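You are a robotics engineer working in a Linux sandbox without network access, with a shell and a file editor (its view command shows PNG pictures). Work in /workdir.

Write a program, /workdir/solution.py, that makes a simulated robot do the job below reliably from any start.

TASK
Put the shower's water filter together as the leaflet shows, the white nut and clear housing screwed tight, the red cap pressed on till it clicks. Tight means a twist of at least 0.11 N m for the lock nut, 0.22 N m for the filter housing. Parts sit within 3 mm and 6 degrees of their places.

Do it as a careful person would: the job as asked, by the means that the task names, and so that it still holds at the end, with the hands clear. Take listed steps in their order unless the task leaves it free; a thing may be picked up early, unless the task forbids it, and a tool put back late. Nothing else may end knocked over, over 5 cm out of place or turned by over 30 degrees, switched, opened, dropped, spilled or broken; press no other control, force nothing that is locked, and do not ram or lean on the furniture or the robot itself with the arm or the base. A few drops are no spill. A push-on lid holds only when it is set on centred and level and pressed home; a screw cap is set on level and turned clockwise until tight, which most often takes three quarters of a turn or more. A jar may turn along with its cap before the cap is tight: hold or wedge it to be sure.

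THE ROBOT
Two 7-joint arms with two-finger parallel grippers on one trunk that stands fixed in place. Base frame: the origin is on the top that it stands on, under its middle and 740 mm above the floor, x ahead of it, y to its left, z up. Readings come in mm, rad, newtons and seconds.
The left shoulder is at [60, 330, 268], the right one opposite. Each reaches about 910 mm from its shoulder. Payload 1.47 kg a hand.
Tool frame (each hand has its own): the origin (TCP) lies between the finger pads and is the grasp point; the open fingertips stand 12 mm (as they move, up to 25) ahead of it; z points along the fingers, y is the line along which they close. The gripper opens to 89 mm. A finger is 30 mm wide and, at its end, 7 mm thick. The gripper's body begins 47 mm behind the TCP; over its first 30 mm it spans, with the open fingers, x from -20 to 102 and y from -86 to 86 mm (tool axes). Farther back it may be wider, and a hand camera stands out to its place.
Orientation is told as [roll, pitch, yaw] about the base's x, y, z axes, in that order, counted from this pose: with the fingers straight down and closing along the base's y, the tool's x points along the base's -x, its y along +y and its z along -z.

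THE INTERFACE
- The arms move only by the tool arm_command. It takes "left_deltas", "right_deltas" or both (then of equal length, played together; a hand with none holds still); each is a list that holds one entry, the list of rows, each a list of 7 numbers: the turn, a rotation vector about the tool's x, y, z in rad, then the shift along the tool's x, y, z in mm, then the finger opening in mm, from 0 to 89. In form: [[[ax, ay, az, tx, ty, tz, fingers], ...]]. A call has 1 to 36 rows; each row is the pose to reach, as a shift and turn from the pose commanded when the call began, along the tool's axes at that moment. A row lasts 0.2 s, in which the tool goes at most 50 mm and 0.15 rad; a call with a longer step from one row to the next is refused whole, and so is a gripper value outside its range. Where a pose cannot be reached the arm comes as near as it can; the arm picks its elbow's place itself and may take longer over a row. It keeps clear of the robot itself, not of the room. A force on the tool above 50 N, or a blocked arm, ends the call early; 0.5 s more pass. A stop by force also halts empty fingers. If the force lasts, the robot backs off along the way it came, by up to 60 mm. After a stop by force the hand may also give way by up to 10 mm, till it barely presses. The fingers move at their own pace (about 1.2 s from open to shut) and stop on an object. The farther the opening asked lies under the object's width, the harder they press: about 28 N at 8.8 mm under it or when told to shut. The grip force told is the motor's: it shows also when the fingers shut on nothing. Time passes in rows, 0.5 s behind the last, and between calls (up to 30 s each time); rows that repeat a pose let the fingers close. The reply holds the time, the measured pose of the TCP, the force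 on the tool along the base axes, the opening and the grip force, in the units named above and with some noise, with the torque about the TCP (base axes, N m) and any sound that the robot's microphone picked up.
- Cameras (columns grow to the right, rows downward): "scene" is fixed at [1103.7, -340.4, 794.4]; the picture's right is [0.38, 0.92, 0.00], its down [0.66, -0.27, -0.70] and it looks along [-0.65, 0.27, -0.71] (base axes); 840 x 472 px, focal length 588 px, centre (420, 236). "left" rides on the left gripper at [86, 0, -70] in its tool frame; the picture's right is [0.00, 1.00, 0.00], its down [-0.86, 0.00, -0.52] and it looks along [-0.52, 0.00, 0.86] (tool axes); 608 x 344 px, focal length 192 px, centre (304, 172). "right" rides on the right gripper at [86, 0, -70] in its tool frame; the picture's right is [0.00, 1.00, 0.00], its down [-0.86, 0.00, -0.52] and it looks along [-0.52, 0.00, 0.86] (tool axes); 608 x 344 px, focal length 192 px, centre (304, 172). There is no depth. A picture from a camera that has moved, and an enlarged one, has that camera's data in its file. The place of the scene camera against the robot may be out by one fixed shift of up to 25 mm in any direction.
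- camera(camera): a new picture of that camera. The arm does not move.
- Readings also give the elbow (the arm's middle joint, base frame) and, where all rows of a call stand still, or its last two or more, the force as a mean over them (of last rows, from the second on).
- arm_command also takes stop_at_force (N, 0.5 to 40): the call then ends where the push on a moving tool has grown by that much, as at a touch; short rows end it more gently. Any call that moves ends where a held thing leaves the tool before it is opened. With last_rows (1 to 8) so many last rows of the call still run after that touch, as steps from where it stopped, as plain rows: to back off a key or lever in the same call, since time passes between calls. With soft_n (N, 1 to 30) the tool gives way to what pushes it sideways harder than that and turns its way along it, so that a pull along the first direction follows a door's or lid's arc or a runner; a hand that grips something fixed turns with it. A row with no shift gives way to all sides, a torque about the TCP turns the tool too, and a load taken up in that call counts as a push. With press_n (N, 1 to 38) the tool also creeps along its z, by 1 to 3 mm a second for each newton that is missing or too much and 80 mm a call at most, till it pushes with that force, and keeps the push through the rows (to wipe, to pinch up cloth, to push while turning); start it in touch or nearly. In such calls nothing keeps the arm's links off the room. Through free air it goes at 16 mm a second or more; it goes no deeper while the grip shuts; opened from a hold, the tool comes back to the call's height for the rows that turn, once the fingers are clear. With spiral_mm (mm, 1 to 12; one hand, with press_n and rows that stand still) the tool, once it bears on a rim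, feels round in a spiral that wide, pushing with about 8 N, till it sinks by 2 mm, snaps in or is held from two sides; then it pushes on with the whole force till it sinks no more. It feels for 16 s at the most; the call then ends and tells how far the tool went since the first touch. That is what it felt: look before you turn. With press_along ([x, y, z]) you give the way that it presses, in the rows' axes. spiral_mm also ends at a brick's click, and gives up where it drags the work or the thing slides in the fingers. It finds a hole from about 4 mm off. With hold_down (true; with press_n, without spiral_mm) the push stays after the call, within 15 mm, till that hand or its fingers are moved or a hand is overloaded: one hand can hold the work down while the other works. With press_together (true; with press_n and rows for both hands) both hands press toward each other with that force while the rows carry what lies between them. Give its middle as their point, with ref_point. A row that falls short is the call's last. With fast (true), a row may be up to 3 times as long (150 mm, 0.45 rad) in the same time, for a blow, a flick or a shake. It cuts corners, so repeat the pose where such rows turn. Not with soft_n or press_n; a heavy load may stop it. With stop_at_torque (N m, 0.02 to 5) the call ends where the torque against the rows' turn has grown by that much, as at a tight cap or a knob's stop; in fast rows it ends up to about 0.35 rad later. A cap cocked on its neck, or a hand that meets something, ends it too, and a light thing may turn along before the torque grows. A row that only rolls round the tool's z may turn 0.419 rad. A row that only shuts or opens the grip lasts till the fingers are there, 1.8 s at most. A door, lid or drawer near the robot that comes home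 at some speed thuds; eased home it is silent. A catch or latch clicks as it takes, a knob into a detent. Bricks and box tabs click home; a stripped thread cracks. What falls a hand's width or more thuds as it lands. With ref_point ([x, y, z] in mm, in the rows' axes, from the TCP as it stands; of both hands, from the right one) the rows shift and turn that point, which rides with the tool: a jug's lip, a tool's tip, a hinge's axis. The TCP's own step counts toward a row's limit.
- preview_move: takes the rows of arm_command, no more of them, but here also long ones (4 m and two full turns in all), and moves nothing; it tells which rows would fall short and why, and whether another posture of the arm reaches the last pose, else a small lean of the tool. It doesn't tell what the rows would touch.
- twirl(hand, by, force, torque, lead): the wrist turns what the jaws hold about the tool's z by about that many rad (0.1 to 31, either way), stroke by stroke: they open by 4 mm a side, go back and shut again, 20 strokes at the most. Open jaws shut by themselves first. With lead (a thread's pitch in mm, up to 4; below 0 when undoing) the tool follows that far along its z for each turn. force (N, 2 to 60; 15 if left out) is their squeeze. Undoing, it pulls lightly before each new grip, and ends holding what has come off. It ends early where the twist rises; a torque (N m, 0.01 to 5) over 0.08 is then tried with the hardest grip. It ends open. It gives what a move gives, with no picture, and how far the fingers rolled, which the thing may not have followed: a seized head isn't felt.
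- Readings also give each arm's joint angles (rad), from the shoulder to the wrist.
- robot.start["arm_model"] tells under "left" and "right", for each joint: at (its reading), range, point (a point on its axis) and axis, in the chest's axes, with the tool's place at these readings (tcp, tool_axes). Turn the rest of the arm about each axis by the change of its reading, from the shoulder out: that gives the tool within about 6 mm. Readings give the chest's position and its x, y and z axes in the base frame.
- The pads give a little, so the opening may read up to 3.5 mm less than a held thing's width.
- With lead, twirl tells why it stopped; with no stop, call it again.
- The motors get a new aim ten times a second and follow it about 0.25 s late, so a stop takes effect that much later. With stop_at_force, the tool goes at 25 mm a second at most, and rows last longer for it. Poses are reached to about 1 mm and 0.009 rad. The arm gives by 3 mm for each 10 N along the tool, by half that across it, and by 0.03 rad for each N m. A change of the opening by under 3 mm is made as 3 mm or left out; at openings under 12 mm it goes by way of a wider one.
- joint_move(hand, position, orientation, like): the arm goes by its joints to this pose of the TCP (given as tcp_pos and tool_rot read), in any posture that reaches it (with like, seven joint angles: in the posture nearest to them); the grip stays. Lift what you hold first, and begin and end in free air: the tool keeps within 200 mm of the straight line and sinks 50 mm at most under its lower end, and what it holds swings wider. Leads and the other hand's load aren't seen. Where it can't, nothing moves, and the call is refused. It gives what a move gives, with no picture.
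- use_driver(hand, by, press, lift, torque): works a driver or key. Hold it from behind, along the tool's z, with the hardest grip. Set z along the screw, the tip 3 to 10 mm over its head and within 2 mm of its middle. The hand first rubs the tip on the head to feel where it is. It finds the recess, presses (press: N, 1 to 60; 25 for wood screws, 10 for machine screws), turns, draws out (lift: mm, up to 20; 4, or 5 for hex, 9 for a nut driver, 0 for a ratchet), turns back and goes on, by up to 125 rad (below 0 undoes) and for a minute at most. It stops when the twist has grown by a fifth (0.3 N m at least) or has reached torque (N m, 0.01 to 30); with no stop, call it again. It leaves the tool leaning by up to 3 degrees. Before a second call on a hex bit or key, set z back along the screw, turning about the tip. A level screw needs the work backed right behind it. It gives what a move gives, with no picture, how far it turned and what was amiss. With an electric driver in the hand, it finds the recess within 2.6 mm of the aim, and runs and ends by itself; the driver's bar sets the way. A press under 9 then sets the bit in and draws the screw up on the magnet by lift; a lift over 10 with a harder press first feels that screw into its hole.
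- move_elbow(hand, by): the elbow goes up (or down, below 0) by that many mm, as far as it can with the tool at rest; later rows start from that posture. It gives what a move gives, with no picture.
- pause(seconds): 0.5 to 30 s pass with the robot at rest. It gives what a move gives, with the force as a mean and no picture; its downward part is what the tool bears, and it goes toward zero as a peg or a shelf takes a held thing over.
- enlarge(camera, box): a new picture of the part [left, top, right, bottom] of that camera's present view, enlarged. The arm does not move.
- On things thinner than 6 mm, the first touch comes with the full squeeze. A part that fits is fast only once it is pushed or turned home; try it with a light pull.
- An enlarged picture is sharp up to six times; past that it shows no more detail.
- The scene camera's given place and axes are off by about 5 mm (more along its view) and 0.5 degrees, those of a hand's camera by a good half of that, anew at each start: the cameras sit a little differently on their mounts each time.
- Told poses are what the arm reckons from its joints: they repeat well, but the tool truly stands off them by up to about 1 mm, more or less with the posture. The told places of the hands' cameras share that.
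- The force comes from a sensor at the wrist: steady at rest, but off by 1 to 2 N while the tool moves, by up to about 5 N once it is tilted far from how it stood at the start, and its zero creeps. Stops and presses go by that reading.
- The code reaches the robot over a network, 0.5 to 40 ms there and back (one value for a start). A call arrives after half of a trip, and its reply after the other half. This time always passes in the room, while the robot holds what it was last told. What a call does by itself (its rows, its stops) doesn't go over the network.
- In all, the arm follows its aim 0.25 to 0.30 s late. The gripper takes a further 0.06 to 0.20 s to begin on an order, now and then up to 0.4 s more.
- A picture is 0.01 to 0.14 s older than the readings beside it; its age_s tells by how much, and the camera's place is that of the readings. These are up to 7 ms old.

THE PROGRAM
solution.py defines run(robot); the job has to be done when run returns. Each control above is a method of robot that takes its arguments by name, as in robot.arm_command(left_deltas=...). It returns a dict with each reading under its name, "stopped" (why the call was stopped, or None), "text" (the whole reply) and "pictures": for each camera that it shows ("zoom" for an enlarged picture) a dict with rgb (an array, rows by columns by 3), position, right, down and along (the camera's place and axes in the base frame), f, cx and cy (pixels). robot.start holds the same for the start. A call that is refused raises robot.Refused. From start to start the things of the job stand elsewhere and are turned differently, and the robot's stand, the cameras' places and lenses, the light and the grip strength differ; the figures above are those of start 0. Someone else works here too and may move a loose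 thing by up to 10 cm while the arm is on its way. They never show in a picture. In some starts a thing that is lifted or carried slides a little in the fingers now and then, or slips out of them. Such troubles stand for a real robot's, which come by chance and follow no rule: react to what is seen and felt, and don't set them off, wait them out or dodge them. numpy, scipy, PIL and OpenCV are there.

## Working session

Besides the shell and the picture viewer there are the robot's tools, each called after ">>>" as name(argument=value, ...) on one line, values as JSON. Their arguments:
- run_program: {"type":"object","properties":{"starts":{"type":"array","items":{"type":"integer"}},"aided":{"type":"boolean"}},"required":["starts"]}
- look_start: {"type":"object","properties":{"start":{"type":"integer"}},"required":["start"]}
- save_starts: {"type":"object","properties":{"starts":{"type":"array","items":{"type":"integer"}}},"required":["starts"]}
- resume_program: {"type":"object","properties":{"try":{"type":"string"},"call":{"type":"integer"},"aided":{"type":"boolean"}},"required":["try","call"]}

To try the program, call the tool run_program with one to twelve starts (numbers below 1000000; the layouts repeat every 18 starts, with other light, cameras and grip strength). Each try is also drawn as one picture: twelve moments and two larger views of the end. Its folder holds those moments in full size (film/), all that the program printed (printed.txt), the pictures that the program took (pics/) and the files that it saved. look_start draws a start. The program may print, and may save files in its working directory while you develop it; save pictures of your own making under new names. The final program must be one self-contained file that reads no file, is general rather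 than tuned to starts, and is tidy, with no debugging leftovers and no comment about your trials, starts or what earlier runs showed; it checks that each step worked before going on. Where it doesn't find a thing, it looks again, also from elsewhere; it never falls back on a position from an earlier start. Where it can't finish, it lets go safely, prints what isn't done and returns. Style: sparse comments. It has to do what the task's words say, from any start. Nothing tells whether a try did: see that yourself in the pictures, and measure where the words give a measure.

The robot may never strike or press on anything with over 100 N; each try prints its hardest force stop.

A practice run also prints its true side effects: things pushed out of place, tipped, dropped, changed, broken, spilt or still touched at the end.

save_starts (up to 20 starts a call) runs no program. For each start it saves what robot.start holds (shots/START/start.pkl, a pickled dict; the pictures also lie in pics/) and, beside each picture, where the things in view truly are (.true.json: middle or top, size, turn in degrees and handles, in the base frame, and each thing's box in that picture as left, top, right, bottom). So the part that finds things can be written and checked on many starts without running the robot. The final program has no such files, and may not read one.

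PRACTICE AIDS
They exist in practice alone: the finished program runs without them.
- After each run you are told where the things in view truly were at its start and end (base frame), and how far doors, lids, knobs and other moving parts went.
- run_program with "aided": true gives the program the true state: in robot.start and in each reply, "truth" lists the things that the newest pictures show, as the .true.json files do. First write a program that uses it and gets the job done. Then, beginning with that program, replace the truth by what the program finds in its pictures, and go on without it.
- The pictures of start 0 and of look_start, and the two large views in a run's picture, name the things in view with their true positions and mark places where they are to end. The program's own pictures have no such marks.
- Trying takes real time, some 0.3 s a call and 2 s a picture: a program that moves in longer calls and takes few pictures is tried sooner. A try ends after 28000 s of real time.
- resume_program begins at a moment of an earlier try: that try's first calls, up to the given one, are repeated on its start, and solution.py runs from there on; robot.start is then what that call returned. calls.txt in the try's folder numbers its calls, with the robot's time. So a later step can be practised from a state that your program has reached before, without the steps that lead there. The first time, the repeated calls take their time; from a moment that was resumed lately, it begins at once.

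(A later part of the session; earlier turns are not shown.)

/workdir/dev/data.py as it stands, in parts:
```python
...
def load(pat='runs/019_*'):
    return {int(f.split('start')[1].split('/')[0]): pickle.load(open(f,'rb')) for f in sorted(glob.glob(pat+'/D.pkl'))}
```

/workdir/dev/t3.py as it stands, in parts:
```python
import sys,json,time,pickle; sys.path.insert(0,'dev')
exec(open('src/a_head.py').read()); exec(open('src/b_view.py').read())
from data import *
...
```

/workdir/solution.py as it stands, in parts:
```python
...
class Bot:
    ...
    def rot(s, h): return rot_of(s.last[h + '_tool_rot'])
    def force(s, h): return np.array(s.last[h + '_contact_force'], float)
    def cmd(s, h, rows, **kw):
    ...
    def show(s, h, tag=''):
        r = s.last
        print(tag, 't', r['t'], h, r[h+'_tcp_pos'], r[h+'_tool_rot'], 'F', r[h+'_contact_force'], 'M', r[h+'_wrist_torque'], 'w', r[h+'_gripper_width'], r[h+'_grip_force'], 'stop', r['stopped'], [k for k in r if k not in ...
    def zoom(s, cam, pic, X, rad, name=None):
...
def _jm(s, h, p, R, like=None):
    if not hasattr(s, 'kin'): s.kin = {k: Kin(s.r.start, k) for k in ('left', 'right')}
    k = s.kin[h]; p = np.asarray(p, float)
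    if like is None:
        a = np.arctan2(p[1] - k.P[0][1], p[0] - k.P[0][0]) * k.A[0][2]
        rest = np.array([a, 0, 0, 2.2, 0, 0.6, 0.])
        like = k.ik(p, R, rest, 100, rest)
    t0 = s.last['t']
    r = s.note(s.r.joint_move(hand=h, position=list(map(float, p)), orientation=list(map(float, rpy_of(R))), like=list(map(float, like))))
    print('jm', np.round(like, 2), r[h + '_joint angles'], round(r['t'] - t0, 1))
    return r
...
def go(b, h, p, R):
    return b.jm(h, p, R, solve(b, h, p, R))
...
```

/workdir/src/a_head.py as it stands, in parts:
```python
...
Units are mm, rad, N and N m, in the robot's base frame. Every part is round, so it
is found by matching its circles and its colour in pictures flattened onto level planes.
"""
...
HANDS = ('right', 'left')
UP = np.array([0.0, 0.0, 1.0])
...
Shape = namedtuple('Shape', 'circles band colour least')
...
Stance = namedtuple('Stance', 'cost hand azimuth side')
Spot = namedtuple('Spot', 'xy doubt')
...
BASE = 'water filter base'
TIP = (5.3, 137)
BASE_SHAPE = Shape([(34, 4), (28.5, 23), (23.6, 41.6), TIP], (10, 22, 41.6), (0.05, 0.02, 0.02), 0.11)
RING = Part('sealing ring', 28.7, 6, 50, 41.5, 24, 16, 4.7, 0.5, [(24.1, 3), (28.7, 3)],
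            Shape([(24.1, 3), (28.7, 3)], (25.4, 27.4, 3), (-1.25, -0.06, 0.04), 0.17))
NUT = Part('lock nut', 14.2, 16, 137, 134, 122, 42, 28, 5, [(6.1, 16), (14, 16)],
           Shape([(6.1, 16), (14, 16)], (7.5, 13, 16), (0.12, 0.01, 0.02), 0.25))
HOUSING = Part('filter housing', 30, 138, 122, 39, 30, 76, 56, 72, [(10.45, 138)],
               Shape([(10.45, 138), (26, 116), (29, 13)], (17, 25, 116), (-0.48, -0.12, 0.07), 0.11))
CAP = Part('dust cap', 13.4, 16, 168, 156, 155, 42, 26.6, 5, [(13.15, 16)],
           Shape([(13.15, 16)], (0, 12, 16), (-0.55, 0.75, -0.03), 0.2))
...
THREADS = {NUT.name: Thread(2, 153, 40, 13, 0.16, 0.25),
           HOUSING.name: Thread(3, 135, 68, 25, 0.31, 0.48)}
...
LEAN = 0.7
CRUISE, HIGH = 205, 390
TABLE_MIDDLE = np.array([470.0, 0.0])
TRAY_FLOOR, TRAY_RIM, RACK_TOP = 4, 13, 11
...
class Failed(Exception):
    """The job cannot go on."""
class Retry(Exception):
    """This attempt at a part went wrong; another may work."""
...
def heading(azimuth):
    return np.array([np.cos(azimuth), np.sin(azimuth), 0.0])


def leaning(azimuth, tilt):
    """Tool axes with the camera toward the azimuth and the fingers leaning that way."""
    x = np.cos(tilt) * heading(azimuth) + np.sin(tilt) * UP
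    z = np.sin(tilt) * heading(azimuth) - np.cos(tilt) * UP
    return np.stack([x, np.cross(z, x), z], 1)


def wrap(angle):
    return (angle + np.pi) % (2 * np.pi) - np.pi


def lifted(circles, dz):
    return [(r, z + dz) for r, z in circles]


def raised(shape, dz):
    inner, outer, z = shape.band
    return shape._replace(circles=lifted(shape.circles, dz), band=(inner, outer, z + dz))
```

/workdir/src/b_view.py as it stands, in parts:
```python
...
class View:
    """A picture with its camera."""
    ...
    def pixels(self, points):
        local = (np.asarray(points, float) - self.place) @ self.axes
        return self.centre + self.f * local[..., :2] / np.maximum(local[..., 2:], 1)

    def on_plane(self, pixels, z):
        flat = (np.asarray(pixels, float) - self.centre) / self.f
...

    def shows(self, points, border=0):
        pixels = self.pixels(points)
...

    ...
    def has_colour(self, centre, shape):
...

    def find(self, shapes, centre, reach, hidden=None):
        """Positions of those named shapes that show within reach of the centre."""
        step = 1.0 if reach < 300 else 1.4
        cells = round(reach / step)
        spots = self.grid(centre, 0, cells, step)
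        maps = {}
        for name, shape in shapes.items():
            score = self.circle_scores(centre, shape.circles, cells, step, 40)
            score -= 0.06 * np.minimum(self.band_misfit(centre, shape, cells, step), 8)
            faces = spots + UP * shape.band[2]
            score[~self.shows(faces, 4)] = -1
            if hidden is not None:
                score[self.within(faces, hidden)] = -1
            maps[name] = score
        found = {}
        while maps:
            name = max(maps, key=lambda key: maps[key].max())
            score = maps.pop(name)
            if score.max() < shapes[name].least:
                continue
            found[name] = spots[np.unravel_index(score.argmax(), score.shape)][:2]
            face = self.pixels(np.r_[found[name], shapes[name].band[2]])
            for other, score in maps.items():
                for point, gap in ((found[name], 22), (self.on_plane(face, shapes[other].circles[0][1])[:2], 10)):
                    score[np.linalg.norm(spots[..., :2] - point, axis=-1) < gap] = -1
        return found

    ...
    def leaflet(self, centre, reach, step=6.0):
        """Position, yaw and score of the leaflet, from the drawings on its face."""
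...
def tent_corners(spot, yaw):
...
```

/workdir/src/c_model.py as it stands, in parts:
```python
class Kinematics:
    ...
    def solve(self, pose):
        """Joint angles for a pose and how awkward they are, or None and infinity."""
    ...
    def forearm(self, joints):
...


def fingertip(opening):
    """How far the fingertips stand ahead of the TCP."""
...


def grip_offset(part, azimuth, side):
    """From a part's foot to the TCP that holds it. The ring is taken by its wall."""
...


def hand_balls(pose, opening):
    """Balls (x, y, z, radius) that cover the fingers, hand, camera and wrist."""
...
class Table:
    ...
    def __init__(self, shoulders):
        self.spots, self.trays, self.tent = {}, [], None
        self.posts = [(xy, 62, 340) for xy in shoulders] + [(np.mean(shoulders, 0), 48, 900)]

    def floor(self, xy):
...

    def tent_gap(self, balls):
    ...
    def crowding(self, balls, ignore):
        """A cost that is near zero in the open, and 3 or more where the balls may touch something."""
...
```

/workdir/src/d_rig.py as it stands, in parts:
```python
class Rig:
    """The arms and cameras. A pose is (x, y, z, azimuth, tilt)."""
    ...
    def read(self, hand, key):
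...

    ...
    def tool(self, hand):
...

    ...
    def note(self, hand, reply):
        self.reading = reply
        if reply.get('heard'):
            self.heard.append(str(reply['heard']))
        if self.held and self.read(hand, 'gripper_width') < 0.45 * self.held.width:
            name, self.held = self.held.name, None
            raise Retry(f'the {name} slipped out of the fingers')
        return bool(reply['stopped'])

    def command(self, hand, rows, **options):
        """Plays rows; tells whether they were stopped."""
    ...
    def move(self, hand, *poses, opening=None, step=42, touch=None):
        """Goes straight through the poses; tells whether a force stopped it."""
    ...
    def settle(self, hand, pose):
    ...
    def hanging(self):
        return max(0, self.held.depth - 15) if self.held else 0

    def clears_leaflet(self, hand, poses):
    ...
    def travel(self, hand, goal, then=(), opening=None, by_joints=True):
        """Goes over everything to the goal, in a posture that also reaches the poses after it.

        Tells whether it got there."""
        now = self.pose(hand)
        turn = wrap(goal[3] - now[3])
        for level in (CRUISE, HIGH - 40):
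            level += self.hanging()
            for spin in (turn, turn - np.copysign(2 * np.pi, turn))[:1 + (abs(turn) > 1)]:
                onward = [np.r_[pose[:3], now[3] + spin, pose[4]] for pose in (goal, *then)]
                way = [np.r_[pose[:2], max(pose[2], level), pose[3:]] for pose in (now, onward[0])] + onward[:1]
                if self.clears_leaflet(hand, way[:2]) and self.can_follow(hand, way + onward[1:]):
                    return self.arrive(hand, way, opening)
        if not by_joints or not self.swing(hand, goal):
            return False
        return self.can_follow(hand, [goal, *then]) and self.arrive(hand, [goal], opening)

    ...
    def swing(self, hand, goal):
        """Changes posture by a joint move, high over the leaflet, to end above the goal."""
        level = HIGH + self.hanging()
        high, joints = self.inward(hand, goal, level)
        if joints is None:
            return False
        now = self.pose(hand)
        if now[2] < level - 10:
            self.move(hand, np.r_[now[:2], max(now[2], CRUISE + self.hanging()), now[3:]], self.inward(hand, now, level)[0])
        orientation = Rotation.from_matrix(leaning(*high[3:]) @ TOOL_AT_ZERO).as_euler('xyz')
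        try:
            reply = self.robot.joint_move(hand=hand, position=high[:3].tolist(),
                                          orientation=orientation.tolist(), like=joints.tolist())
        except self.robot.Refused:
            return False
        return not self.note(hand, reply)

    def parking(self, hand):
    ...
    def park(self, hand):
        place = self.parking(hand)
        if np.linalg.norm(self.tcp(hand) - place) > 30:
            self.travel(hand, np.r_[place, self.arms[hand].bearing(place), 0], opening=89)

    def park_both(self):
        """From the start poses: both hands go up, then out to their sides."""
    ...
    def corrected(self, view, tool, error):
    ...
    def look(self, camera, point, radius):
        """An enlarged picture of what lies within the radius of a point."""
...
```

View /tmp/m.png

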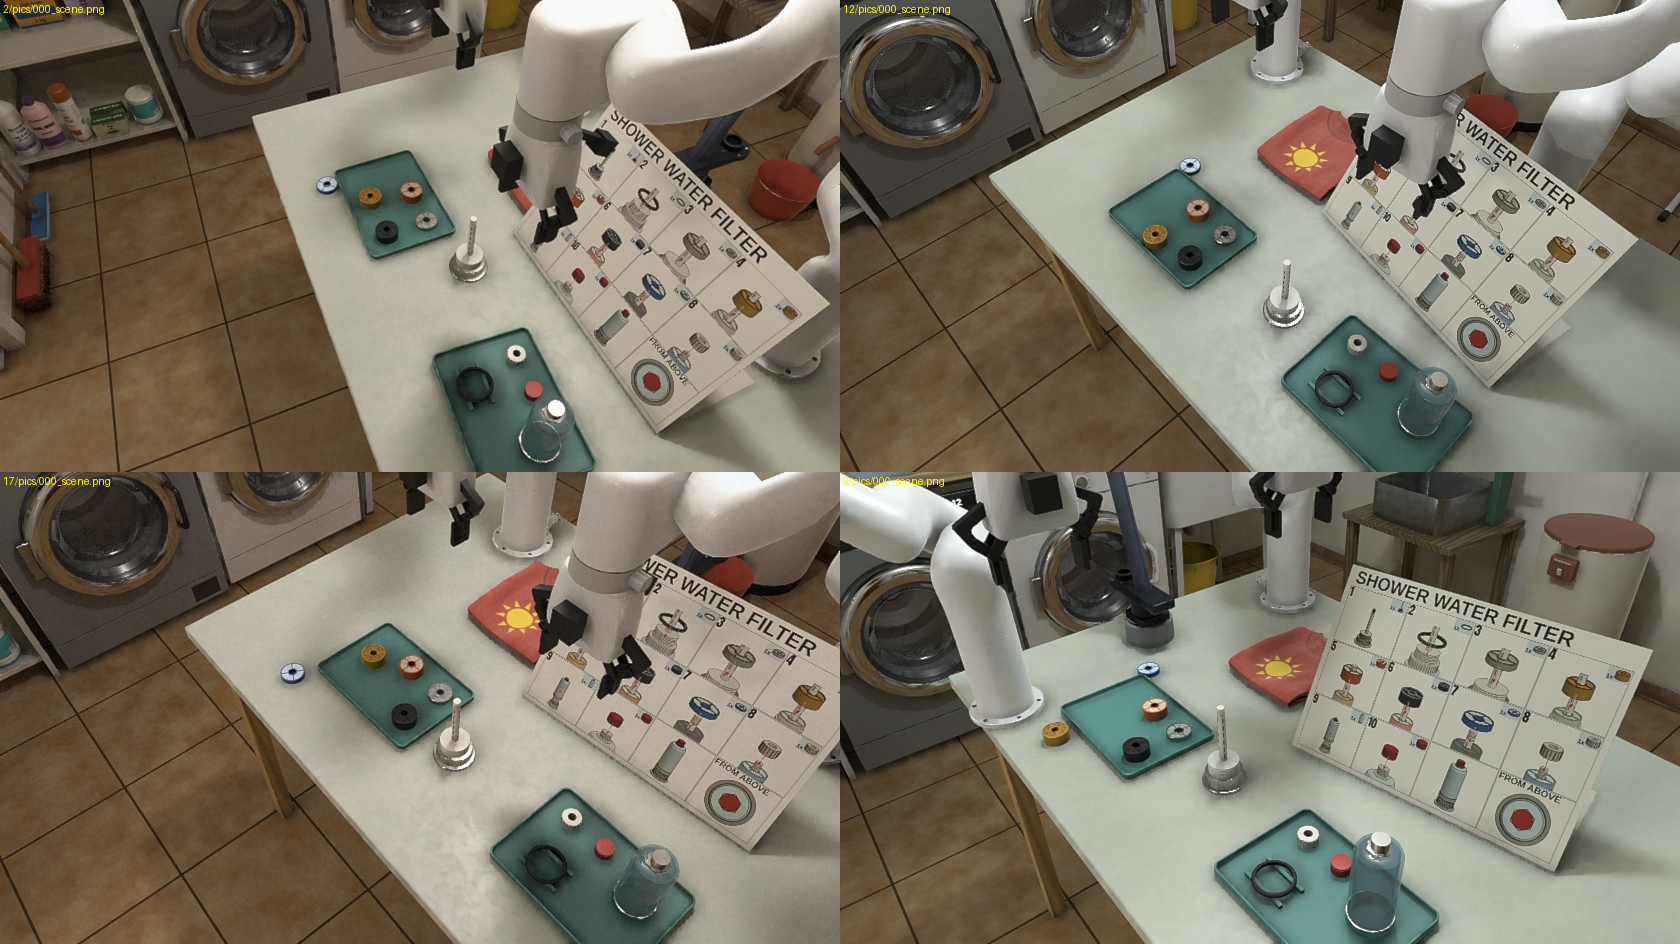

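```bash
cd /workdir; python3 - <<'E'
import re
p='src/a_head.py'; s=open(p).read()
s=s.replace("TIP = (5.3, 137)\nBASE_SHAPE = Shape([(34, 4), (28.5, 23), (23.6, 41.6), TIP]","FLANGE, TIP = (33.7, 5), (5.3, 137)\nBASE_SHAPE = Shape([FLANGE, (28.4, 23), (23.6, 41.6), TIP]")
s=s.replace("CRUISE, HIGH = 205, 390\n","HIGH = 390\n")
s+='''

def stack_shape(done):
    """The base with these parts on it."""
    if len(done) < 2:
        return BASE_SHAPE
    shape = raised(done[-1].shape, done[-1].seat)
    return shape._replace(circles=shape.circles + [FLANGE], least=0.11)


def stack_top(done):
    """The highest circles on the filter's axis."""
    if done and done[-1].seat + done[-1].height > TIP[1]:
        return lifted(done[-1].edges, done[-1].seat)
    return [TIP]
'''
s=s.replace("\n\n\n\ndef stack_shape","\n\n\ndef stack_shape")
open(p,'w').write(s.rstrip('\n')+'\n\n\n')
p='src/b_view.py'; s=open(p).read()
s=s.replace('"""Positions of those named shapes that show within reach of the centre."""','"""Position and score of those named shapes that show within reach of the centre."""')
s=s.replace("""            found[name] = spots[np.unravel_index(score.argmax(), score.shape)][:2]
            face = self.pixels(np.r_[found[name], shapes[name].band[2]])""","""            xy = spots[np.unravel_index(score.argmax(), score.shape)][:2]
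            found[name] = xy, float(score.max())
            face = self.pixels(np.r_[xy, shapes[name].band[2]])""")
s=s.replace("((found[name], 22),","((xy, 22),")
open(p,'w').write(s.rstrip('\n')+'\n\n\n')
p='src/c_model.py'; s=open(p).read()
s=s.replace("        self.spots, self.trays, self.tent = {}, [], None\n","        self.spots, self.trays, self.tent, self.tallest = {}, [], None, 150\n")
open(p,'w').write(s.rstrip('\n')+'\n\n\n')
p='src/d_rig.py'; s=open(p).read()
s=s.replace("""        return max(0, self.held.depth - 15) if self.held else 0
""","""        return self.held.depth if self.held else 0

    def cruise(self):
        return self.table.tallest + 55 + self.hanging()
""")
s=s.replace("""        for level in (CRUISE, HIGH - 40):
            level += self.hanging()
""","""        for level in (self.cruise(), HIGH - 40 + self.hanging()):
""")
s=s.replace("max(now[2], CRUISE + self.hanging())","max(now[2], self.cruise())")
s=s.replace("self.arms[hand].bearing(place), 0], opening=89)","self.arms[hand].bearing(place), LEAN if self.held else 0])")
open(p,'w').write(s.rstrip('\n')+'\n\n\n')
E
cat > src/e_job.py <<'E'
class Finder:
    """Keeps the table's spots up to date."""

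    def __init__(self, rig, done):
        self.rig, self.table, self.done = rig, rig.table, done
        self.searches = {}

    def find(self, view, centre, reach):
        shapes = {part.name: raised(part.shape, 7 if part is RING else 3)
                  for part in PARTS if part not in self.done and part is not self.rig.held}
        shapes[BASE] = stack_shape(self.done)
        hidden = tent_corners(*self.table.tent) if self.table.tent else None
        return view.find(shapes, centre, reach, hidden)

    def survey(self):
        """Reads the whole table off the scene camera; the hands must be parked."""
        view = View(self.rig.robot.camera(camera='scene')['pictures']['scene'])
        spot, yaw, score = view.leaflet(TABLE_MIDDLE, 420)
        if score > 1:
            self.table.tent = spot, yaw
        trays = sorted(view.trays(TABLE_MIDDLE, 520), key=lambda tray: -cv2.contourArea(np.float32(tray)))
        centres = [(tray.min(0) + tray.max(0)) / 2 for tray in trays[:2]]
        centres += [np.mean(centres, 0)] if len(centres) == 2 else []
        found = self.find(view, TABLE_MIDDLE, 520)
        for centre in centres:
            tile = self.rig.look('scene', np.r_[centre, 50], 150)
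            for name, (xy, score) in self.find(tile, centre, 200).items():
                if score > found.get(name, (None, 0))[1]:
                    found[name] = xy, score
        for name, (xy, _) in found.items():
            old = self.table.spots.get(name)
            if old is None or np.linalg.norm(old.xy - xy) > 45:
                self.table.spots[name] = Spot(xy, 25)

    def glance(self, hand, centre, sought, reach=140):
        """Looks round a point with a hand's camera; tells whether the sought thing shows."""
        view = self.rig.look(hand, np.r_[centre, 40], reach)
        self.table.trays = view.trays(centre, reach)
        found = self.find(view, centre, reach)
        for name, (xy, _) in found.items():
            old = self.table.spots.get(name)
            if old is None or name == sought or np.linalg.norm(old.xy - xy) < 45 or (
                    abs(old.xy - centre).max() < reach - 30 and view.shows(np.r_[old.xy, 140], 30)):
                self.table.spots[name] = Spot(xy, 3)
        if sought not in found:
            self.table.spots.pop(sought, None)
        return sought in found

    def looks(self, hand, name):
        """Ever wider ways of looking for a thing, one for each step."""
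        rig = self.rig
        if hand and np.linalg.norm(rig.tcp(hand) - rig.parking(hand)) > 30:
            now = rig.pose(hand)
            yield self.glance(hand, now[:2] + 60 * heading(now[3])[:2], name, 220)
        hands = [hand] if rig.held else HANDS
        for side in hands:
            rig.park(side)
        yield self.survey()
        for side in hands:
            arm = rig.arms[side]
            inward = -np.sign(arm.shoulder[1])
            for distance, bearing in ((440, -0.1), (660, 0.05), (660, 0.45), (440, 0.5), (330, 1.0), (600, 0.9)):
                azimuth = inward * bearing
                point = arm.shoulder + distance * heading(azimuth)[:2]
                pose = np.r_[point - 70 * heading(azimuth)[:2], rig.cruise() + 30, azimuth, LEAN]
                if self.table.tent_gap(hand_balls(pose, 89)) < 40:
                    pose[2] = HIGH - 40 + rig.hanging()
                for other in hands:
                    if other != side:
                        rig.park(other)
                if rig.travel(side, pose):
                    yield self.glance(side, point, name, 220)
            rig.park(side)
        yield self.survey()

    def spot(self, hand, name):
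        """Where a thing is, searching on until it is known."""
        if name not in self.table.spots:
            for _ in self.searches.setdefault(name, self.looks(hand, name)):
                if name in self.table.spots:
                    break
            else:
                raise Failed(f'the {name} is nowhere to be seen')
        return self.table.spots[name].xy

    def confirmed(self, name, xy):
        self.table.spots[name] = Spot(xy, 0)
        self.searches.pop(name, None)


class Job:
    """Fits the parts one after the other."""

    def __init__(self, robot):
        self.rig = Rig(robot)
        self.table = self.rig.table
        self.done = []
        self.finder = Finder(self.rig, self.done)
        self.hand = None
        self.stance = self.origin = self.offset = None

    def stances(self, part, hand, foot, ignore, sides, step):
        """The ways in which a hand can hold a part that stands at the foot, with their costs."""
        arm, found = self.rig.arms[hand], []
        for azimuth in np.arange(-np.pi, np.pi, step):
            for side in sides:
                pose = np.r_[foot + grip_offset(part, azimuth, side), azimuth, LEAN]
                cost = self.table.crowding(hand_balls(pose, part.opening), ignore)
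                if cost > 25:
                    continue
                joints, awkward = arm.solve(pose)
                if joints is not None:
                    cost += 0.5 * awkward + self.table.crowding(arm.forearm(joints), None)
                    found.append(Stance(cost, hand, azimuth, side))
        return found

    def placings(self, part, hand, sides):
        foot = np.r_[self.finder.spot(self.hand, BASE), part.rest]
        return self.stances(part, hand, foot, BASE, sides, 0.26)

    def pickings(self, part, hands):
        """Stances for picking, best first, each charged with the placing that has to follow."""
        xy = self.finder.spot(self.hand, part.name)
        foot = np.r_[xy, RACK_TOP if part is RING else self.table.floor(xy)]
        sides, plans = (-1, 1) if part is RING else (0,), []
        for hand in hands:
            placings = self.placings(part, hand, sides)
            for pick in self.stances(part, hand, foot, part.name, sides, 0.175):
                costs = [place.cost + 0.4 * abs(wrap(place.azimuth - pick.azimuth))
                         for place in placings if place.side == pick.side]
                if hand == self.hand:
                    extra = 0.2 * abs(wrap(pick.azimuth - self.rig.pose(hand)[3]))
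                else:
                    extra = 1.5
                if costs:
                    plans.append(pick._replace(cost=pick.cost + min(costs) + extra))
        return sorted(plans)

    def use(self, hand):
        for other in HANDS:
            if other != hand:
                self.rig.park(other)
        self.hand = hand

    def first_reached(self, stances, way, opening=None):
        """Travels to the start of the way for the first stance that allows it."""
        tried = []
        for stance in stances:
            if len(tried) < 8 and not any(stance.hand == old.hand and stance.side == old.side
                                          and abs(wrap(stance.azimuth - old.azimuth)) < 0.3 for old in tried):
                tried.append(stance)
                self.use(stance.hand)
                goal, *then = way(stance)
                if self.rig.travel(stance.hand, goal, then, opening):
                    return stance
        raise Retry('no way to reach there was found')

    def stand_by(self, hand, back=70):
        """Brings the empty hand to where it looks down on the filter, and finds its axis."""
        for _ in range(4):
            axis = self.finder.spot(self.hand, BASE)
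            facing = self.rig.pose(hand)[3]
            stances = sorted(self.placings(NUT, hand, (0,)), key=lambda s: s.cost + abs(wrap(s.azimuth - facing)))
            self.first_reached(stances, lambda s: [
                np.r_[axis - back * heading(s.azimuth)[:2], self.rig.cruise(), s.azimuth, LEAN]], 89)
            if self.finder.glance(hand, axis, BASE) and np.linalg.norm(self.table.spots[BASE].xy - axis) < 40:
                return self.table.spots[BASE].xy
        raise Retry('the base was not where it seemed to be')

    def calibrate(self, hand):
        """Works out how the camera sits on the hand, from several views of the filter."""
        rig, axis = self.rig, self.stand_by(hand)
        facing, sights = rig.pose(hand)[3], []
        for back, across, up, turn in ((70, 0, 0, 0), (20, 0, 0, 0.4), (70, 45, 45, 0), (95, -40, 0, -0.4)):
            azimuth = facing + turn
            xy = axis - (back * heading(azimuth) + across * heading(azimuth + np.pi / 2))[:2]
            if not rig.travel(hand, np.r_[xy, rig.cruise() + up, azimuth, LEAN], by_joints=False):
                continue
            view = rig.look(hand, np.r_[axis, 75], 60)
            rough, score = view.fit(axis, stack_shape(self.done).circles, 8)
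            if score < 0.1:
                raise Retry('the base moved while it was being measured')
            for circles in (stack_top(self.done), [FLANGE]):
                z = circles[0][1]
                sights.append((view, rig.tool(hand), view.pixels(np.r_[view.fit(rough, circles, 2.4)[0], z]), z))

        def misses(x):
            seen = [rig.corrected(copy(view), tool, x[:6]).on_plane(pixel, z)[:2] for view, tool, pixel, z in sights]
            return np.r_[np.ravel(np.array(seen) - x[6:]) / 0.3, x[:3] / 2.5, x[3:6] / 0.006]

        if len(sights) < 4:
            raise Retry('too few views of the base could be reached')
        best = least_squares(misses, np.r_[np.zeros(6), axis], loss='soft_l1', x_scale='jac').x
        rig.mount_error[hand] = best[:6]
        self.finder.confirmed(BASE, best[6:])

    def approach(self, part):
        """Ends above the part, in the stance that suits what lies round it."""
        rig = self.rig

        def way(stance, back):
            grip = np.r_[xy, TRAY_FLOOR] + grip_offset(part, stance.azimuth, stance.side)
            over = np.r_[grip[:2] - back * heading(stance.azimuth)[:2], rig.cruise()]
            return [np.r_[place, stance.azimuth, LEAN] for place in (over, grip)]

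        for _ in range(8):
            self.table.trays = []
            plans = self.pickings(part, HANDS)
            if plans and plans[0].hand not in rig.mount_error:
                self.calibrate(plans[0].hand)
            xy = self.finder.spot(self.hand, part.name)
            hand = self.first_reached(plans, lambda stance: way(stance, 45), 89).hand
            if hand not in rig.mount_error:
                self.calibrate(hand)
            elif self.finder.glance(hand, xy, part.name) and np.linalg.norm(self.table.spots[part.name].xy - xy) < 60:
                xy = self.table.spots[part.name].xy
                return self.first_reached(self.pickings(part, [hand]), lambda stance: way(stance, 0), part.opening)
        raise Retry(f'the {part.name} was not where it seemed to be')

    def pick(self, part):
        rig = self.rig
        self.stance = self.approach(part)
        _, hand, azimuth, side = self.stance
        xy = self.table.spots[part.name].xy
        floors = [self.table.floor(xy)] + [RACK_TOP] * (part is RING)

        def pose(foot, up=0):
            return np.r_[foot + grip_offset(part, azimuth, side) + up * UP, azimuth, LEAN]

        clear = part.height - part.depth + 24
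        rig.move(hand, pose(np.r_[xy, floors[-1]], clear))
        view = rig.look(hand, np.r_[xy, floors[-1] + part.height], part.radius + 12)
        (xy, score), floor = max(((view.fit(xy, lifted(part.edges, z), 8), z) for z in floors), key=lambda fit: fit[0][1])
        if score < 0.15:
            raise Retry(f'the {part.name} is no longer under the hand')
        foot = np.r_[xy, floor]
        self.finder.confirmed(part.name, xy)
        rig.move(hand, pose(foot, clear - 18))
        if rig.move(hand, pose(foot), step=4, touch=3):
            if rig.tcp(hand)[2] > pose(foot)[2] + 3:
                raise Retry(f'the fingers met something at the {part.name}')
            rig.move(hand, rig.pose(hand) + [0, 0, 0.8, 0, 0])
        rig.grip(hand, 0)
        if abs(rig.read(hand, 'gripper_width') - part.width) > max(2.5, 0.09 * part.width):
            raise Retry(f'the {part.name} was not gripped well')
        lateral = heading(azimuth + np.pi / 2)
        offset = foot - rig.tcp(hand)
        offset -= (offset @ lateral + side * 26.4) * lateral
        self.offset, self.origin = rig.tool(hand).T @ offset, foot
        rig.held = part
        del self.table.spots[part.name]
        self.table.trays = []

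    def holding(self, foot, azimuth):
        """The pose that puts the held part's foot there."""
        return np.r_[foot - leaning(azimuth, LEAN) @ self.offset, azimuth, LEAN]

    def foot(self):
        return self.rig.tcp(self.hand) + self.rig.tool(self.hand) @ self.offset

    def measure_axis(self):
        """The filter's axis from close by, or None if it is not about where it was."""
        axis = self.table.spots[BASE].xy
        top = stack_top(self.done)
        view = self.rig.look(self.hand, np.r_[axis, 0.6 * top[0][1]], 52)
        shape = stack_shape(self.done)
        axis, score = view.fit(axis, shape.circles, 10)
        if score < shape.least:
            return None
        axis = view.fit(axis, top, 1.6)[0]
        self.finder.confirmed(BASE, axis)
        return axis

    def measure_hold(self, part):
        foot = self.foot()
        view = self.rig.look(self.hand, foot + part.height * UP, part.edges[-1][0] + 11)
        xy, score = view.fit(foot, lifted(part.edges, foot[2] + 2 * (part is RING)), 9)
        if score < 0.12:
            raise Retry(f'the {part.name} sits badly in the fingers')
        self.offset = self.rig.tool(self.hand).T @ (np.r_[xy, foot[2]] - self.rig.tcp(self.hand))

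    def carry(self, part):
        """Brings the part next to the filter's top; returns the filter's axis and the hand's azimuth."""
        hand, entry = self.hand, max(part.mouth, 138) + 8

        def way(stance):
            short = axis - (30 + 2 * part.radius) * heading(stance.azimuth)[:2]
            feet = (np.r_[short, entry], np.r_[axis, entry], np.r_[axis, part.rest - 3])
            return [self.holding(foot, stance.azimuth) for foot in feet]

        for _ in range(6):
            axis = self.finder.spot(hand, BASE)
            facing = self.rig.pose(hand)[3]
            stances = self.placings(part, hand, [self.stance.side])
            stances.sort(key=lambda stance: stance.cost + 0.4 * abs(wrap(stance.azimuth - facing)))
            azimuth = self.first_reached(stances, way).azimuth
            measured = self.measure_axis()
            if measured is not None:
                return measured, azimuth
            self.finder.glance(hand, axis, BASE)
        raise Retry('the base could not be measured')

    def lower(self, part, axis, azimuth):
        """Lowers the part over the axis, trying a little to each side if it lands on something."""
        rig, hand, entry = self.rig, self.hand, max(part.mouth, 138) + 5
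        rig.move(hand, self.holding(np.r_[axis, entry], azimuth))
        for nudge in ((0, 0), (1.3, 0), (-1.3, 0), (0, 1.3), (0, -1.3)):
            xy = axis + (nudge[0] * heading(azimuth) + nudge[1] * heading(azimuth + np.pi / 2))[:2]
            rig.settle(hand, self.holding(np.r_[xy, self.foot()[2]], azimuth))
            for z, step in ((part.mouth + 3, 5), (part.mouth - 3, 1.5), (part.rest + 3, 5), (part.rest - 4, 1.5)):
                if z < self.foot()[2] - 1 and rig.move(hand, self.holding(np.r_[xy, z], azimuth), step=step, touch=3):
                    break
            if self.foot()[2] < part.rest + 2.5:
                return True
            rig.move(hand, self.holding(self.foot() + 4 * UP, azimuth))
        rig.move(hand, self.holding(np.r_[axis, entry + 3], azimuth))
        return False

    def let_go(self, opening):
        rig, hand = self.rig, self.hand
        rig.held = None
        rig.grip(hand, opening)
        now = rig.pose(hand)
        rig.move(hand, np.r_[now[:2], max(now[2], rig.cruise()), now[3:]])

    def place(self, part):
        for _ in range(2):
            axis, azimuth = self.carry(part)
            self.measure_hold(part)
            if self.lower(part, axis, azimuth):
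                self.table.tallest = max(self.table.tallest, part.rest + part.height)
                self.let_go(14 if part is RING else part.opening)
                return
        raise Retry(f'the {part.name} would not go on')

    def sits(self, part):
        """Whether the part shows on the filter, at the height where it is let go."""
        rig, hand, axis = self.rig, self.hand, self.table.spots[BASE].xy
        azimuth, z = rig.pose(hand)[3], part.seat if part is RING else part.rest
        rig.travel(hand, np.r_[axis - 50 * heading(azimuth)[:2], rig.cruise(), azimuth, LEAN], opening=max(part.opening, 60))
        view = rig.look(hand, np.r_[axis, z + part.height], 42)
        xy, score = view.fit(axis, lifted(part.edges, z), 6)
        if score < 0.15 or not (part is HOUSING or view.has_colour(xy, raised(part.shape, z))):
            return False
        if part in (NUT, HOUSING, CAP):
            self.finder.confirmed(BASE, xy)
        return True

    def upright(self, z, opening):
        """Stands the hand upright over the filter, rolled back as far as the wrist goes."""
        rig, hand, axis = self.rig, self.hand, self.table.spots[BASE].xy
        over = np.r_[axis, rig.cruise() + 10, rig.arms[hand].bearing(axis), 0]
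        if not rig.travel(hand, over, [np.r_[axis, z, over[3:]]], opening):
            raise Failed('the hand cannot stand upright over the filter')
        return over

    def twist(self):
        return self.rig.read(self.hand, 'wrist_torque')[2]

    def stroke(self, thread, pose):
        """One light turn and back; returns the twist that it met at its end."""
        rig, hand, turn, push = self.rig, self.hand, 4.7, 2.5
        shares = np.arange(1, 13) / 12
        lead = thread.pitch * turn / (2 * np.pi)
        rig.command(hand, [[0] * 7, [0, 0, 0, 0, 0, push, 0]] + [[0, 0, turn * s, 0, 0, push + lead * s, 0] for s in shares])
        loaded, rolled = self.twist(), (pose[3] - rig.pose(hand)[3] + 0.5) % (2 * np.pi) - 0.5
        back = [[0, 0, 0, 0, 0, -push, 0], [0, 0, 0, 0, 0, -push, thread.opening]]
        rig.command(hand, back + [[0, 0, -rolled * s, 0, 0, -push - lead * s, thread.opening] for s in shares])
        twist = loaded - self.twist()
        if np.linalg.norm(rig.tcp(hand) - pose[:3]) > 1:
            rig.move(hand, pose)
        return twist

    def tighten(self, thread, pose):
        """Presses the base onto the table so that it cannot follow, and turns; returns the twist."""
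        rig, hand = self.rig, self.hand
        rig.grip(hand, 0)
        rig.command(hand, [[0] * 7] * 3, press_n=thread.push)
        rig.command(hand, [[0, 0, 0.05 * k, 0, 0, 0, 0] for k in range(1, 17)],
                    press_n=thread.push, stop_at_torque=thread.limit)
        loaded = self.twist()
        rise = 0.3 * max(rig.read(hand, 'contact_force')[2], 0)
        rig.command(hand, [[0, 0, 0, 0, 0, -rise, 0], [0, 0, 0, 0, 0, -rise, thread.opening]])
        twist = loaded - self.twist()
        rig.move(hand, pose)
        return twist

    def touch_top(self, top):
        """Brings the shut fingertips onto the filter's top; returns the height felt."""
        rig, hand, tip = self.rig, self.hand, fingertip(0)
        axis, azimuth = self.table.spots[BASE].xy, rig.pose(hand)[3]
        rig.move(hand, np.r_[axis, top + tip + 20, azimuth, 0])
        rig.grip(hand, 0)
        rig.move(hand, np.r_[axis, top + tip + 4, azimuth, 0], step=5, touch=2) or rig.move(
            hand, np.r_[axis, top + tip - 5, azimuth, 0], step=1, touch=2)
        return rig.tcp(hand)[2] - tip

    def screw(self, part):
        rig, hand, thread = self.rig, self.hand, THREADS[part.name]
        pose = self.upright(thread.grip_z, thread.opening)
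        pose[3] = rig.pose(hand)[3] + rig.read(hand, 'joint angles')[6] + 2.35
        rig.move(hand, rig.pose(hand), pose)
        pose[2] = thread.grip_z
        rig.move(hand, pose + [0, 0, 35, 0, 0])
        if rig.move(hand, pose, step=5, touch=4):
            raise Retry(f'the fingers met something at the {part.name}')
        for _ in range(16):
            if self.stroke(thread, pose) > 0.06 and self.tighten(thread, pose) > thread.twist:
                break
        else:
            raise Failed(f'the {part.name} does not get tight')
        top = part.seat + part.height
        felt = self.touch_top(top)
        self.let_go(0)
        if abs(felt - top) > 2.8:
            raise Failed(f'the {part.name} is tight but {felt - top:.0f} mm off its seat')

    def press(self, part):
        rig, hand, top = self.rig, self.hand, part.rest + part.height
        self.upright(top + fingertip(0), 0)
        self.touch_top(top)
        for force in (14, 22, 30):
            rig.command(hand, [[0] * 7] * 5, press_n=force)
            if any('snap' in sound or 'click' in sound for sound in rig.heard):
                break
        else:
            raise Failed(f'the {part.name} did not click')
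        self.let_go(0)

    def put_back(self):
        """Sets a held part down where it was taken, and clears the hand."""
        rig, hand, part = self.rig, self.hand, self.rig.held
        if part is None:
            self.let_go(max(rig.opening[hand], min(rig.read(hand, 'gripper_width') + 12, 89)))
            return
        azimuth = self.stance.azimuth
        if rig.travel(hand, self.holding(self.origin + 15 * UP, azimuth)):
            rig.move(hand, self.holding(self.origin - 3 * UP, azimuth), step=2, touch=3)
            self.table.spots[part.name] = Spot(self.origin[:2], 5)
            self.let_go(part.opening)

    def fit(self, part):
        placed = False
        for _ in range(7):
            try:
                if placed:
                    self.stand_by(self.hand)
                    placed = self.sits(part)
                if not placed:
                    self.pick(part)
                    self.rig.heard.clear()
                    placed = True
                    self.place(part)
                    if not self.sits(part):
                        raise Retry(f'the {part.name} does not show on the filter')
                if part.name in THREADS:
                    self.screw(part)
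                elif part is CAP:
                    self.press(part)
                self.done.append(part)
                return
            except Retry as trouble:
                print(f'Trying again: {trouble}.')
                placed = placed and self.rig.held is None
                if self.hand:
                    self.put_back()
        raise Failed(f'the {part.name} could not be fitted')

    def run(self):
        self.rig.park_both()
        self.finder.survey()
        try:
            for part in PARTS:
                self.fit(part)
            print('The filter is put together.')
        except Failed as trouble:
            print(f'Stopped: {trouble}. Not done:', ', '.join(part.name for part in PARTS if part not in self.done))
            if self.hand:
                self.put_back()
        if self.hand:
            self.rig.park(self.hand)


def run(robot):
    Job(robot).run()
E
cat > dev/hook.py <<'E'


# ---------------- dev hook ----------------
import pickle as _pk, time as _tm, functools as _ft, traceback as _tb, os as _os
from PIL import Image as _Im
_L = open('log.txt', 'w'); _T = {}; _S = dict(t=0, n=0, depth=0, pic=0); _V = []
def _f(x):
    if isinstance(x, Part): return x.name
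    if isinstance(x, Thread): return 'thr'
    if isinstance(x, Stance): return f'St({x.cost:.1f},{x.hand[0]},{x.azimuth:.2f},{x.side})'
    if isinstance(x, np.ndarray): return str(np.round(x, 2).tolist())
    if isinstance(x, (float, np.floating)): return f'{x:.3f}'
    if isinstance(x, (list, tuple)): return '[' + ','.join(_f(a) for a in x[:4]) + (f'..{len(x)}' if len(x) > 4 else '') + ']'
    if isinstance(x, dict): return '{' + ', '.join(f'{k[:9]}:{_f(v)}' for k, v in x.items()) + '}'
    if isinstance(x, View): return 'view'
    if callable(x): return 'fn'
    return str(x)
def _log(*a):
    _L.write(f"{_S['t']:6.1f} #{_S['n']} " + ' ' * _S['depth'] + ' '.join(_f(x) for x in a) + '\n'); _L.flush()
def _wrap(cls, name, pre=True, args=True):
    fn = getattr(cls, name)
    @_ft.wraps(fn)
    def g(self, *a, **k):
        if pre: _log(name, *(a if args else ())); _S['depth'] += 1
        try: r = fn(self, *a, **k)
        except Exception as e:
            _S['depth'] -= pre; _log('!!', name, repr(e)); raise
        _S['depth'] -= pre
        if not pre: _log(name, *(a if args else ()), '->', r)
        elif r is not None: _log('<-', name, r)
        return r
    setattr(cls, name, g)
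class _Rob:
    def __init__(s, r): s._r = r; s.start = r.start; s.Refused = r.Refused; s._note(r.start)
    def _note(s, r):
        for t in r.get('truth') or []: _T[t['name']] = t
        _S['t'] = r.get('t', _S['t'])
    def __getattr__(s, name):
        fn = getattr(s._r, name)
        def g(**k):
            r = fn(**k); _S['n'] += 1; s._note(r)
            if name in ('arm_command', 'joint_move'):
                h = k.get('hand') or ('left' if 'left_deltas' in k else 'right')
                opt = {a: b for a, b in k.items() if 'deltas' not in a and a not in ('hand', 'position', 'orientation')}
                _log('  .', name[:3], h[0], len(k.get(h + '_deltas', [[]])[0]), opt or '', r[h + '_tcp_pos'], 'F', r[h + '_contact_force'], 'M', r[h + '_wrist_torque'][2], 'w', r[h + '_gripper_width'], 'j', np.array(r[h + '_joint angles']), (r['stopped'] or '')[:90], r.get('heard', ''))
            elif name == 'preview_move':
                if 'short' in r['text']: _log('  . preview', r['text'][:170])
            else:
                _S['pic'] += 1; _log('  . pic', _S['pic'], k, r.get('heard', ''))
            return r
        return g
for _c, _ns in ((Finder, 'survey glance'), (Job, 'fit stand_by calibrate approach pick carry lower place sits screw press put_back measure_axis measure_hold touch_top tighten stroke'), (Rig, 'park swing')):
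    for _n in _ns.split():
        if hasattr(_c, _n): _wrap(_c, _n)
_wrap(View, 'fit', False); _wrap(View, 'find', False, False); _wrap(View, 'has_colour', False, False); _wrap(View, 'leaflet', False, False)
_wrap(Job, 'pickings', False, False); _wrap(Job, 'first_reached', False, False); _wrap(Rig, 'travel', False, False)
_look = Rig.look
def _look2(self, camera, point, radius):
    v = _look(self, camera, point, radius)
    if _T:
        for n, t in _T.items():
            if np.linalg.norm(np.array(t['centre'][:2]) - point[:2]) < 30 and 'tray' not in n and t.get('foot_top_z', [0, 0])[1] > point[2] - 25:
                _log('  truth', n, t['centre'], t.get('foot_top_z'), 'tilt', t.get('tilt'))
    _V.append(dict(pic=_S['pic'], n=_S['n'], camera=camera, point=point, jpg=cv2.imencode('.jpg', v.rgb, [1, 95])[1], place=v.place, axes=v.axes, f=v.f, centre=v.centre, white=v.white,
                   tcp=self.tcp(camera) if camera in HANDS else None, tool=self.tool(camera) if camera in HANDS else None))
    return v
Rig.look = _look2
def run(robot):
    t0 = _tm.time(); job = Job(_Rob(robot))
    try:
        _DEV(job) if '_DEV' in globals() else job.run()
    except Exception:
        _log(_tb.format_exc()); print(_tb.format_exc()[-900:])
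    _log('mount', {k: v * [1, 1, 1, 1e3, 1e3, 1e3] for k, v in job.rig.mount_error.items()})
    print('t', _S['t'], 'real', round(_tm.time() - t0), 'cpu', round(_tm.process_time()))
    _pk.dump(_V, open('V.pkl', 'wb'))
E
cat > dev/build.sh <<'E'
#!/bin/bash
cd /workdir
cat src/a_head.py src/b_view.py src/c_model.py src/d_rig.py src/e_job.py > final.py
if [ "$1" = final ]; then cp final.py solution.py; else cat final.py dev/hook.py $1 > solution.py; fi
python3 -m py_compile solution.py && python3 -m pyflakes final.py 2>/dev/null; wc -l final.py
E
chmod +x dev/build.sh; dev/build.sh
cat > dev/t7.py <<'E'
import sys,json,glob,pickle,time; sys.path.insert(0,'/workdir')
from final import *
class R: pass
for s in map(int,sys.argv[1:]):
    T={}
    for f in glob.glob(f'shots/{s}/pics/*.true.json'):
        for t in json.load(open(f))['things']: T[t['name']]=t
    r=R(); r.start=pickle.load(open(f'shots/{s}/start.pkl','rb')); j=Job(r)
    for p in PARTS: j.table.spots[p.name]=Spot(np.array(T[p.name]['centre'][:2],float),3)
    j.table.spots[BASE]=Spot(np.array(T[BASE]['centre'][:2],float),3)
    if 'filter leaflet' in T: t=T['filter leaflet']; j.table.tent=(np.array(t['centre'][:2],float),np.radians(t['yaw']))
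    for n in T:
        if 'tray' in n:
            t=T[n]; a=np.radians(t['yaw']); w,h=t['size'][:2]
            j.table.trays.append(np.array([np.array(t['centre'][:2])+u*w/2*heading(a)[:2]+v*h/2*heading(a+np.pi/2)[:2] for u,v in((-1,-1),(1,-1),(1,1),(-1,1))]))
    out=[]; t0=time.time()
    for p in PARTS:
        P=j.pickings(p,HANDS); b=P[0]; xy=j.table.spots[p.name].xy
        pose=np.r_[np.r_[xy,11 if p is RING else j.table.floor(xy)]+grip_offset(p,b.azimuth,b.side),b.azimuth,LEAN]
        cr=j.table.crowding(hand_balls(pose,p.opening),p.name)
        pl=min((x for x in j.placings(p,b.hand,[b.side])),key=lambda x:x.cost+0.4*abs(wrap(x.azimuth-b.azimuth)))
        out.append(f'{p.name[:4]} {b.hand[0]} {b.azimuth:.1f}>{pl.azimuth:.1f} c{b.cost:.1f}/{cr:.1f}')
        j.hand=b.hand; del j.table.spots[p.name]
    print(s,' | '.join(out),round(time.time()-t0))
E
python3 dev/t7.py 0 1 2 3 4 5 6 7 8 > /tmp/a.txt & python3 dev/t7.py 9 10 11 12 13 14 15 16 17 > /tmp/b.txt; wait; cat /tmp/a.txt /tmp/b.txt
```

```text
1125 final.py
0 seal r 0.5>0.5 c2.7/0.1 | stee r -1.2>-0.8 c2.5/0.4 | gold r 2.3>2.3 c1.8/0.0 | oran r 2.1>2.1 c1.8/0.0 | blac r 2.1>2.1 c1.7/0.1 | sedi r 2.6>2.6 c3.0/0.8 | lock r 1.6>1.5 c1.7/0.1 | filt r 0.4>0.5 c1.6/0.0 | dust r 1.6>1.5 c1.5/0.0 5
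1 seal r 0.4>0.5 c2.2/0.1 | stee r 2.1>2.1 c1.7/0.1 | gold r -1.9>-1.1 c3.4/0.5 | oran r 2.3>2.3 c1.7/0.0 | blac r 2.3>2.3 c1.6/0.0 | sedi r -3.0>2.3 c3.8/0.6 | lock r 1.6>1.5 c1.9/0.2 | filt r 0.4>0.5 c1.0/0.0 | dust r 0.7>0.5 c1.5/0.2 5
2 seal r 2.1>2.1 c3.1/0.1 | stee r 2.1>2.1 c1.7/0.1 | gold r 2.1>2.1 c1.7/0.0 | oran r 2.1>2.1 c1.5/0.0 | blac r 2.1>2.1 c1.6/0.0 | sedi r 0.0>1.3 c2.0/0.0 | lock r 2.5>2.3 c1.7/0.1 | filt r 1.8>1.8 c1.5/0.0 | dust r 2.3>2.3 c1.7/0.1 5
3 seal r 0.4>0.5 c2.4/0.2 | stee r 1.8>1.8 c2.6/0.7 | gold r 2.5>2.3 c2.4/0.1 | oran r 2.1>2.1 c1.8/0.0 | blac r 2.1>2.1 c1.6/0.0 | sedi r 3.0>2.6 c3.7/2.0 | lock r 1.6>1.5 c1.7/0.1 | filt r 0.4>0.5 c1.3/0.0 | dust r 1.6>1.5 c1.5/0.0 5
4 seal r 0.5>0.5 c2.7/0.2 | stee r -1.2>-0.8 c2.3/0.3 | gold r 2.3>2.3 c2.4/0.5 | oran r 2.1>2.1 c1.8/0.0 | blac r 2.1>2.1 c1.6/0.0 | sedi r 2.5>2.3 c2.6/0.5 | lock r 1.6>1.5 c1.7/0.1 | filt r 0.4>0.2 c1.4/0.0 | dust r 1.6>1.5 c1.6/0.0 5
5 seal r 0.5>0.5 c2.7/0.1 | stee r -1.4>-1.3 c2.2/0.4 | gold r 2.1>2.1 c4.9/1.9 | oran r 2.1>2.1 c1.9/0.1 | blac r 2.1>2.1 c1.8/0.2 | sedi r 2.6>2.6 c2.6/0.4 | lock r 1.8>1.8 c1.8/0.2 | filt r 1.4>1.5 c1.6/0.0 | dust r 1.8>1.8 c1.6/0.0 4
6 seal r 0.5>0.5 c2.5/0.1 | stee r 2.1>2.1 c1.9/0.2 | gold r 2.6>2.3 c2.0/0.0 | oran r 2.3>2.3 c1.8/0.1 | blac r 2.1>2.1 c1.6/0.0 | sedi r 2.6>2.3 c2.2/0.3 | lock r 1.6>1.5 c1.8/0.2 | filt r 0.4>0.5 c1.1/0.0 | dust r 1.6>1.5 c1.6/0.0 5
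7 seal r 0.5>0.5 c2.5/0.1 | stee r 2.1>2.1 c1.8/0.2 | gold r -1.7>0.5 c2.7/0.1 | oran r 2.5>2.3 c1.7/0.0 | blac r 2.1>2.1 c1.6/0.0 | sedi r 2.8>2.6 c2.3/0.2 | lock r 0.7>0.5 c1.7/0.3 | filt r 0.4>0.5 c1.1/0.0 | dust r 0.7>0.5 c1.5/0.2 4
8 seal r 0.5>0.5 c2.4/0.1 | stee r 2.1>2.1 c1.8/0.1 | gold r 2.3>2.3 c4.8/2.3 | oran r 2.3>2.3 c1.8/0.0 | blac r 2.3>2.3 c1.6/0.0 | sedi r 2.5>2.3 c1.8/0.0 | lock r 1.6>1.5 c1.7/0.1 | filt r 0.4>0.5 c1.0/0.0 | dust r 0.7>0.5 c1.4/0.2 4
9 seal r 0.5>0.5 c2.5/0.1 | stee r 2.1>2.1 c1.8/0.2 | gold r 2.5>2.3 c2.7/0.3 | oran r 2.1>2.1 c1.8/0.0 | blac r 2.1>2.1 c1.6/0.0 | sedi r 2.5>2.3 c2.3/0.1 | lock r 1.8>1.8 c1.9/0.3 | filt r 0.4>0.2 c1.2/0.0 | dust r 1.6>1.5 c1.6/0.0 5
10 seal r 0.5>0.5 c2.7/0.3 | stee r 2.1>2.1 c1.9/0.3 | gold r 2.6>2.6 c2.6/0.5 | oran r 2.1>2.1 c1.8/0.0 | blac r 2.1>2.1 c1.6/0.0 | sedi r 3.0>2.3 c2.1/0.2 | lock r 1.6>1.5 c1.9/0.3 | filt r 0.4>0.2 c1.1/0.0 | dust r 1.6>1.5 c1.6/0.0 5
11 seal r 0.4>0.5 c2.3/0.2 | stee r 2.3>2.3 c1.8/0.1 | gold r -1.7>0.5 c2.7/0.1 | oran r 2.3>2.3 c1.7/0.0 | blac r 2.3>2.3 c1.6/0.0 | sedi r 2.6>2.3 c2.0/0.1 | lock r 1.6>1.5 c1.9/0.2 | filt r 0.4>0.5 c1.0/0.0 | dust r 1.6>1.5 c1.5/0.0 5
12 seal r 0.7>1.0 c5.1/2.5 | stee r 0.7>1.0 c1.2/0.0 | gold r 0.4>0.8 c1.3/0.0 | oran r 0.7>0.8 c1.1/0.0 | blac r 0.7>0.8 c0.9/0.0 | sedi r 0.5>0.8 c1.5/0.0 | lock l 3.0>-1.6 c5.2/0.9 | filt l -1.6>-1.6 c1.6/0.0 | dust l -1.6>-1.6 c1.9/0.3 6
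13 seal r 0.5>0.2 c2.6/0.2 | stee r 1.9>1.8 c1.9/0.2 | gold r 2.5>2.3 c2.0/0.0 | oran r 2.1>2.1 c1.8/0.0 | blac r 2.1>2.1 c1.6/0.0 | sedi r -3.1>2.3 c2.6/0.7 | lock r 1.9>1.8 c2.1/0.5 | filt r 0.4>0.2 c1.1/0.1 | dust r 1.6>1.5 c1.6/0.0 5
14 seal r 0.2>0.2 c2.1/0.1 | stee r 2.1>2.1 c1.7/0.0 | gold r -1.9>-1.8 c2.6/0.0 | oran r 2.5>2.3 c1.7/0.0 | blac r 2.1>2.1 c1.6/0.0 | sedi r 2.6>2.3 c2.0/0.1 | lock r 1.8>1.8 c2.1/0.5 | filt r 0.4>0.5 c1.1/0.0 | dust r 1.6>1.5 c1.5/0.0 5
15 seal r 0.5>0.5 c2.9/0.5 | stee r -1.4>-1.3 c2.0/0.2 | gold r 2.5>2.3 c1.8/0.0 | oran r 2.1>2.1 c1.8/0.1 | blac r 1.8>1.8 c2.0/0.2 | sedi r -1.9>-1.8 c4.0/1.0 | lock r 1.6>1.5 c1.8/0.2 | filt r 0.4>0.5 c1.4/0.0 | dust r 1.8>1.8 c1.6/0.0 5
16 seal r 0.5>0.5 c2.4/0.1 | stee r 2.1>2.1 c2.0/0.4 | gold r -3.0>2.6 c2.3/0.0 | oran r 2.3>2.3 c1.7/0.1 | blac r 2.1>2.1 c1.6/0.0 | sedi r 1.9>1.8 c3.1/0.6 | lock r 1.6>1.5 c1.8/0.2 | filt r 0.4>0.5 c1.1/0.0 | dust r 1.6>1.5 c1.5/0.0 5
17 seal r 2.3>2.3 c3.5/0.3 | stee r 2.1>2.1 c1.8/0.1 | gold r 1.8>1.8 c1.6/0.0 | oran r 2.1>2.1 c1.6/0.0 | blac r 0.5>0.8 c2.0/0.5 | sedi r 1.8>1.8 c1.6/0.0 | lock r 2.6>2.1 c2.1/0.2 | filt r 1.6>1.5 c1.5/0.0 | dust l -1.6>-1.6 c2.9/0.1 5
```

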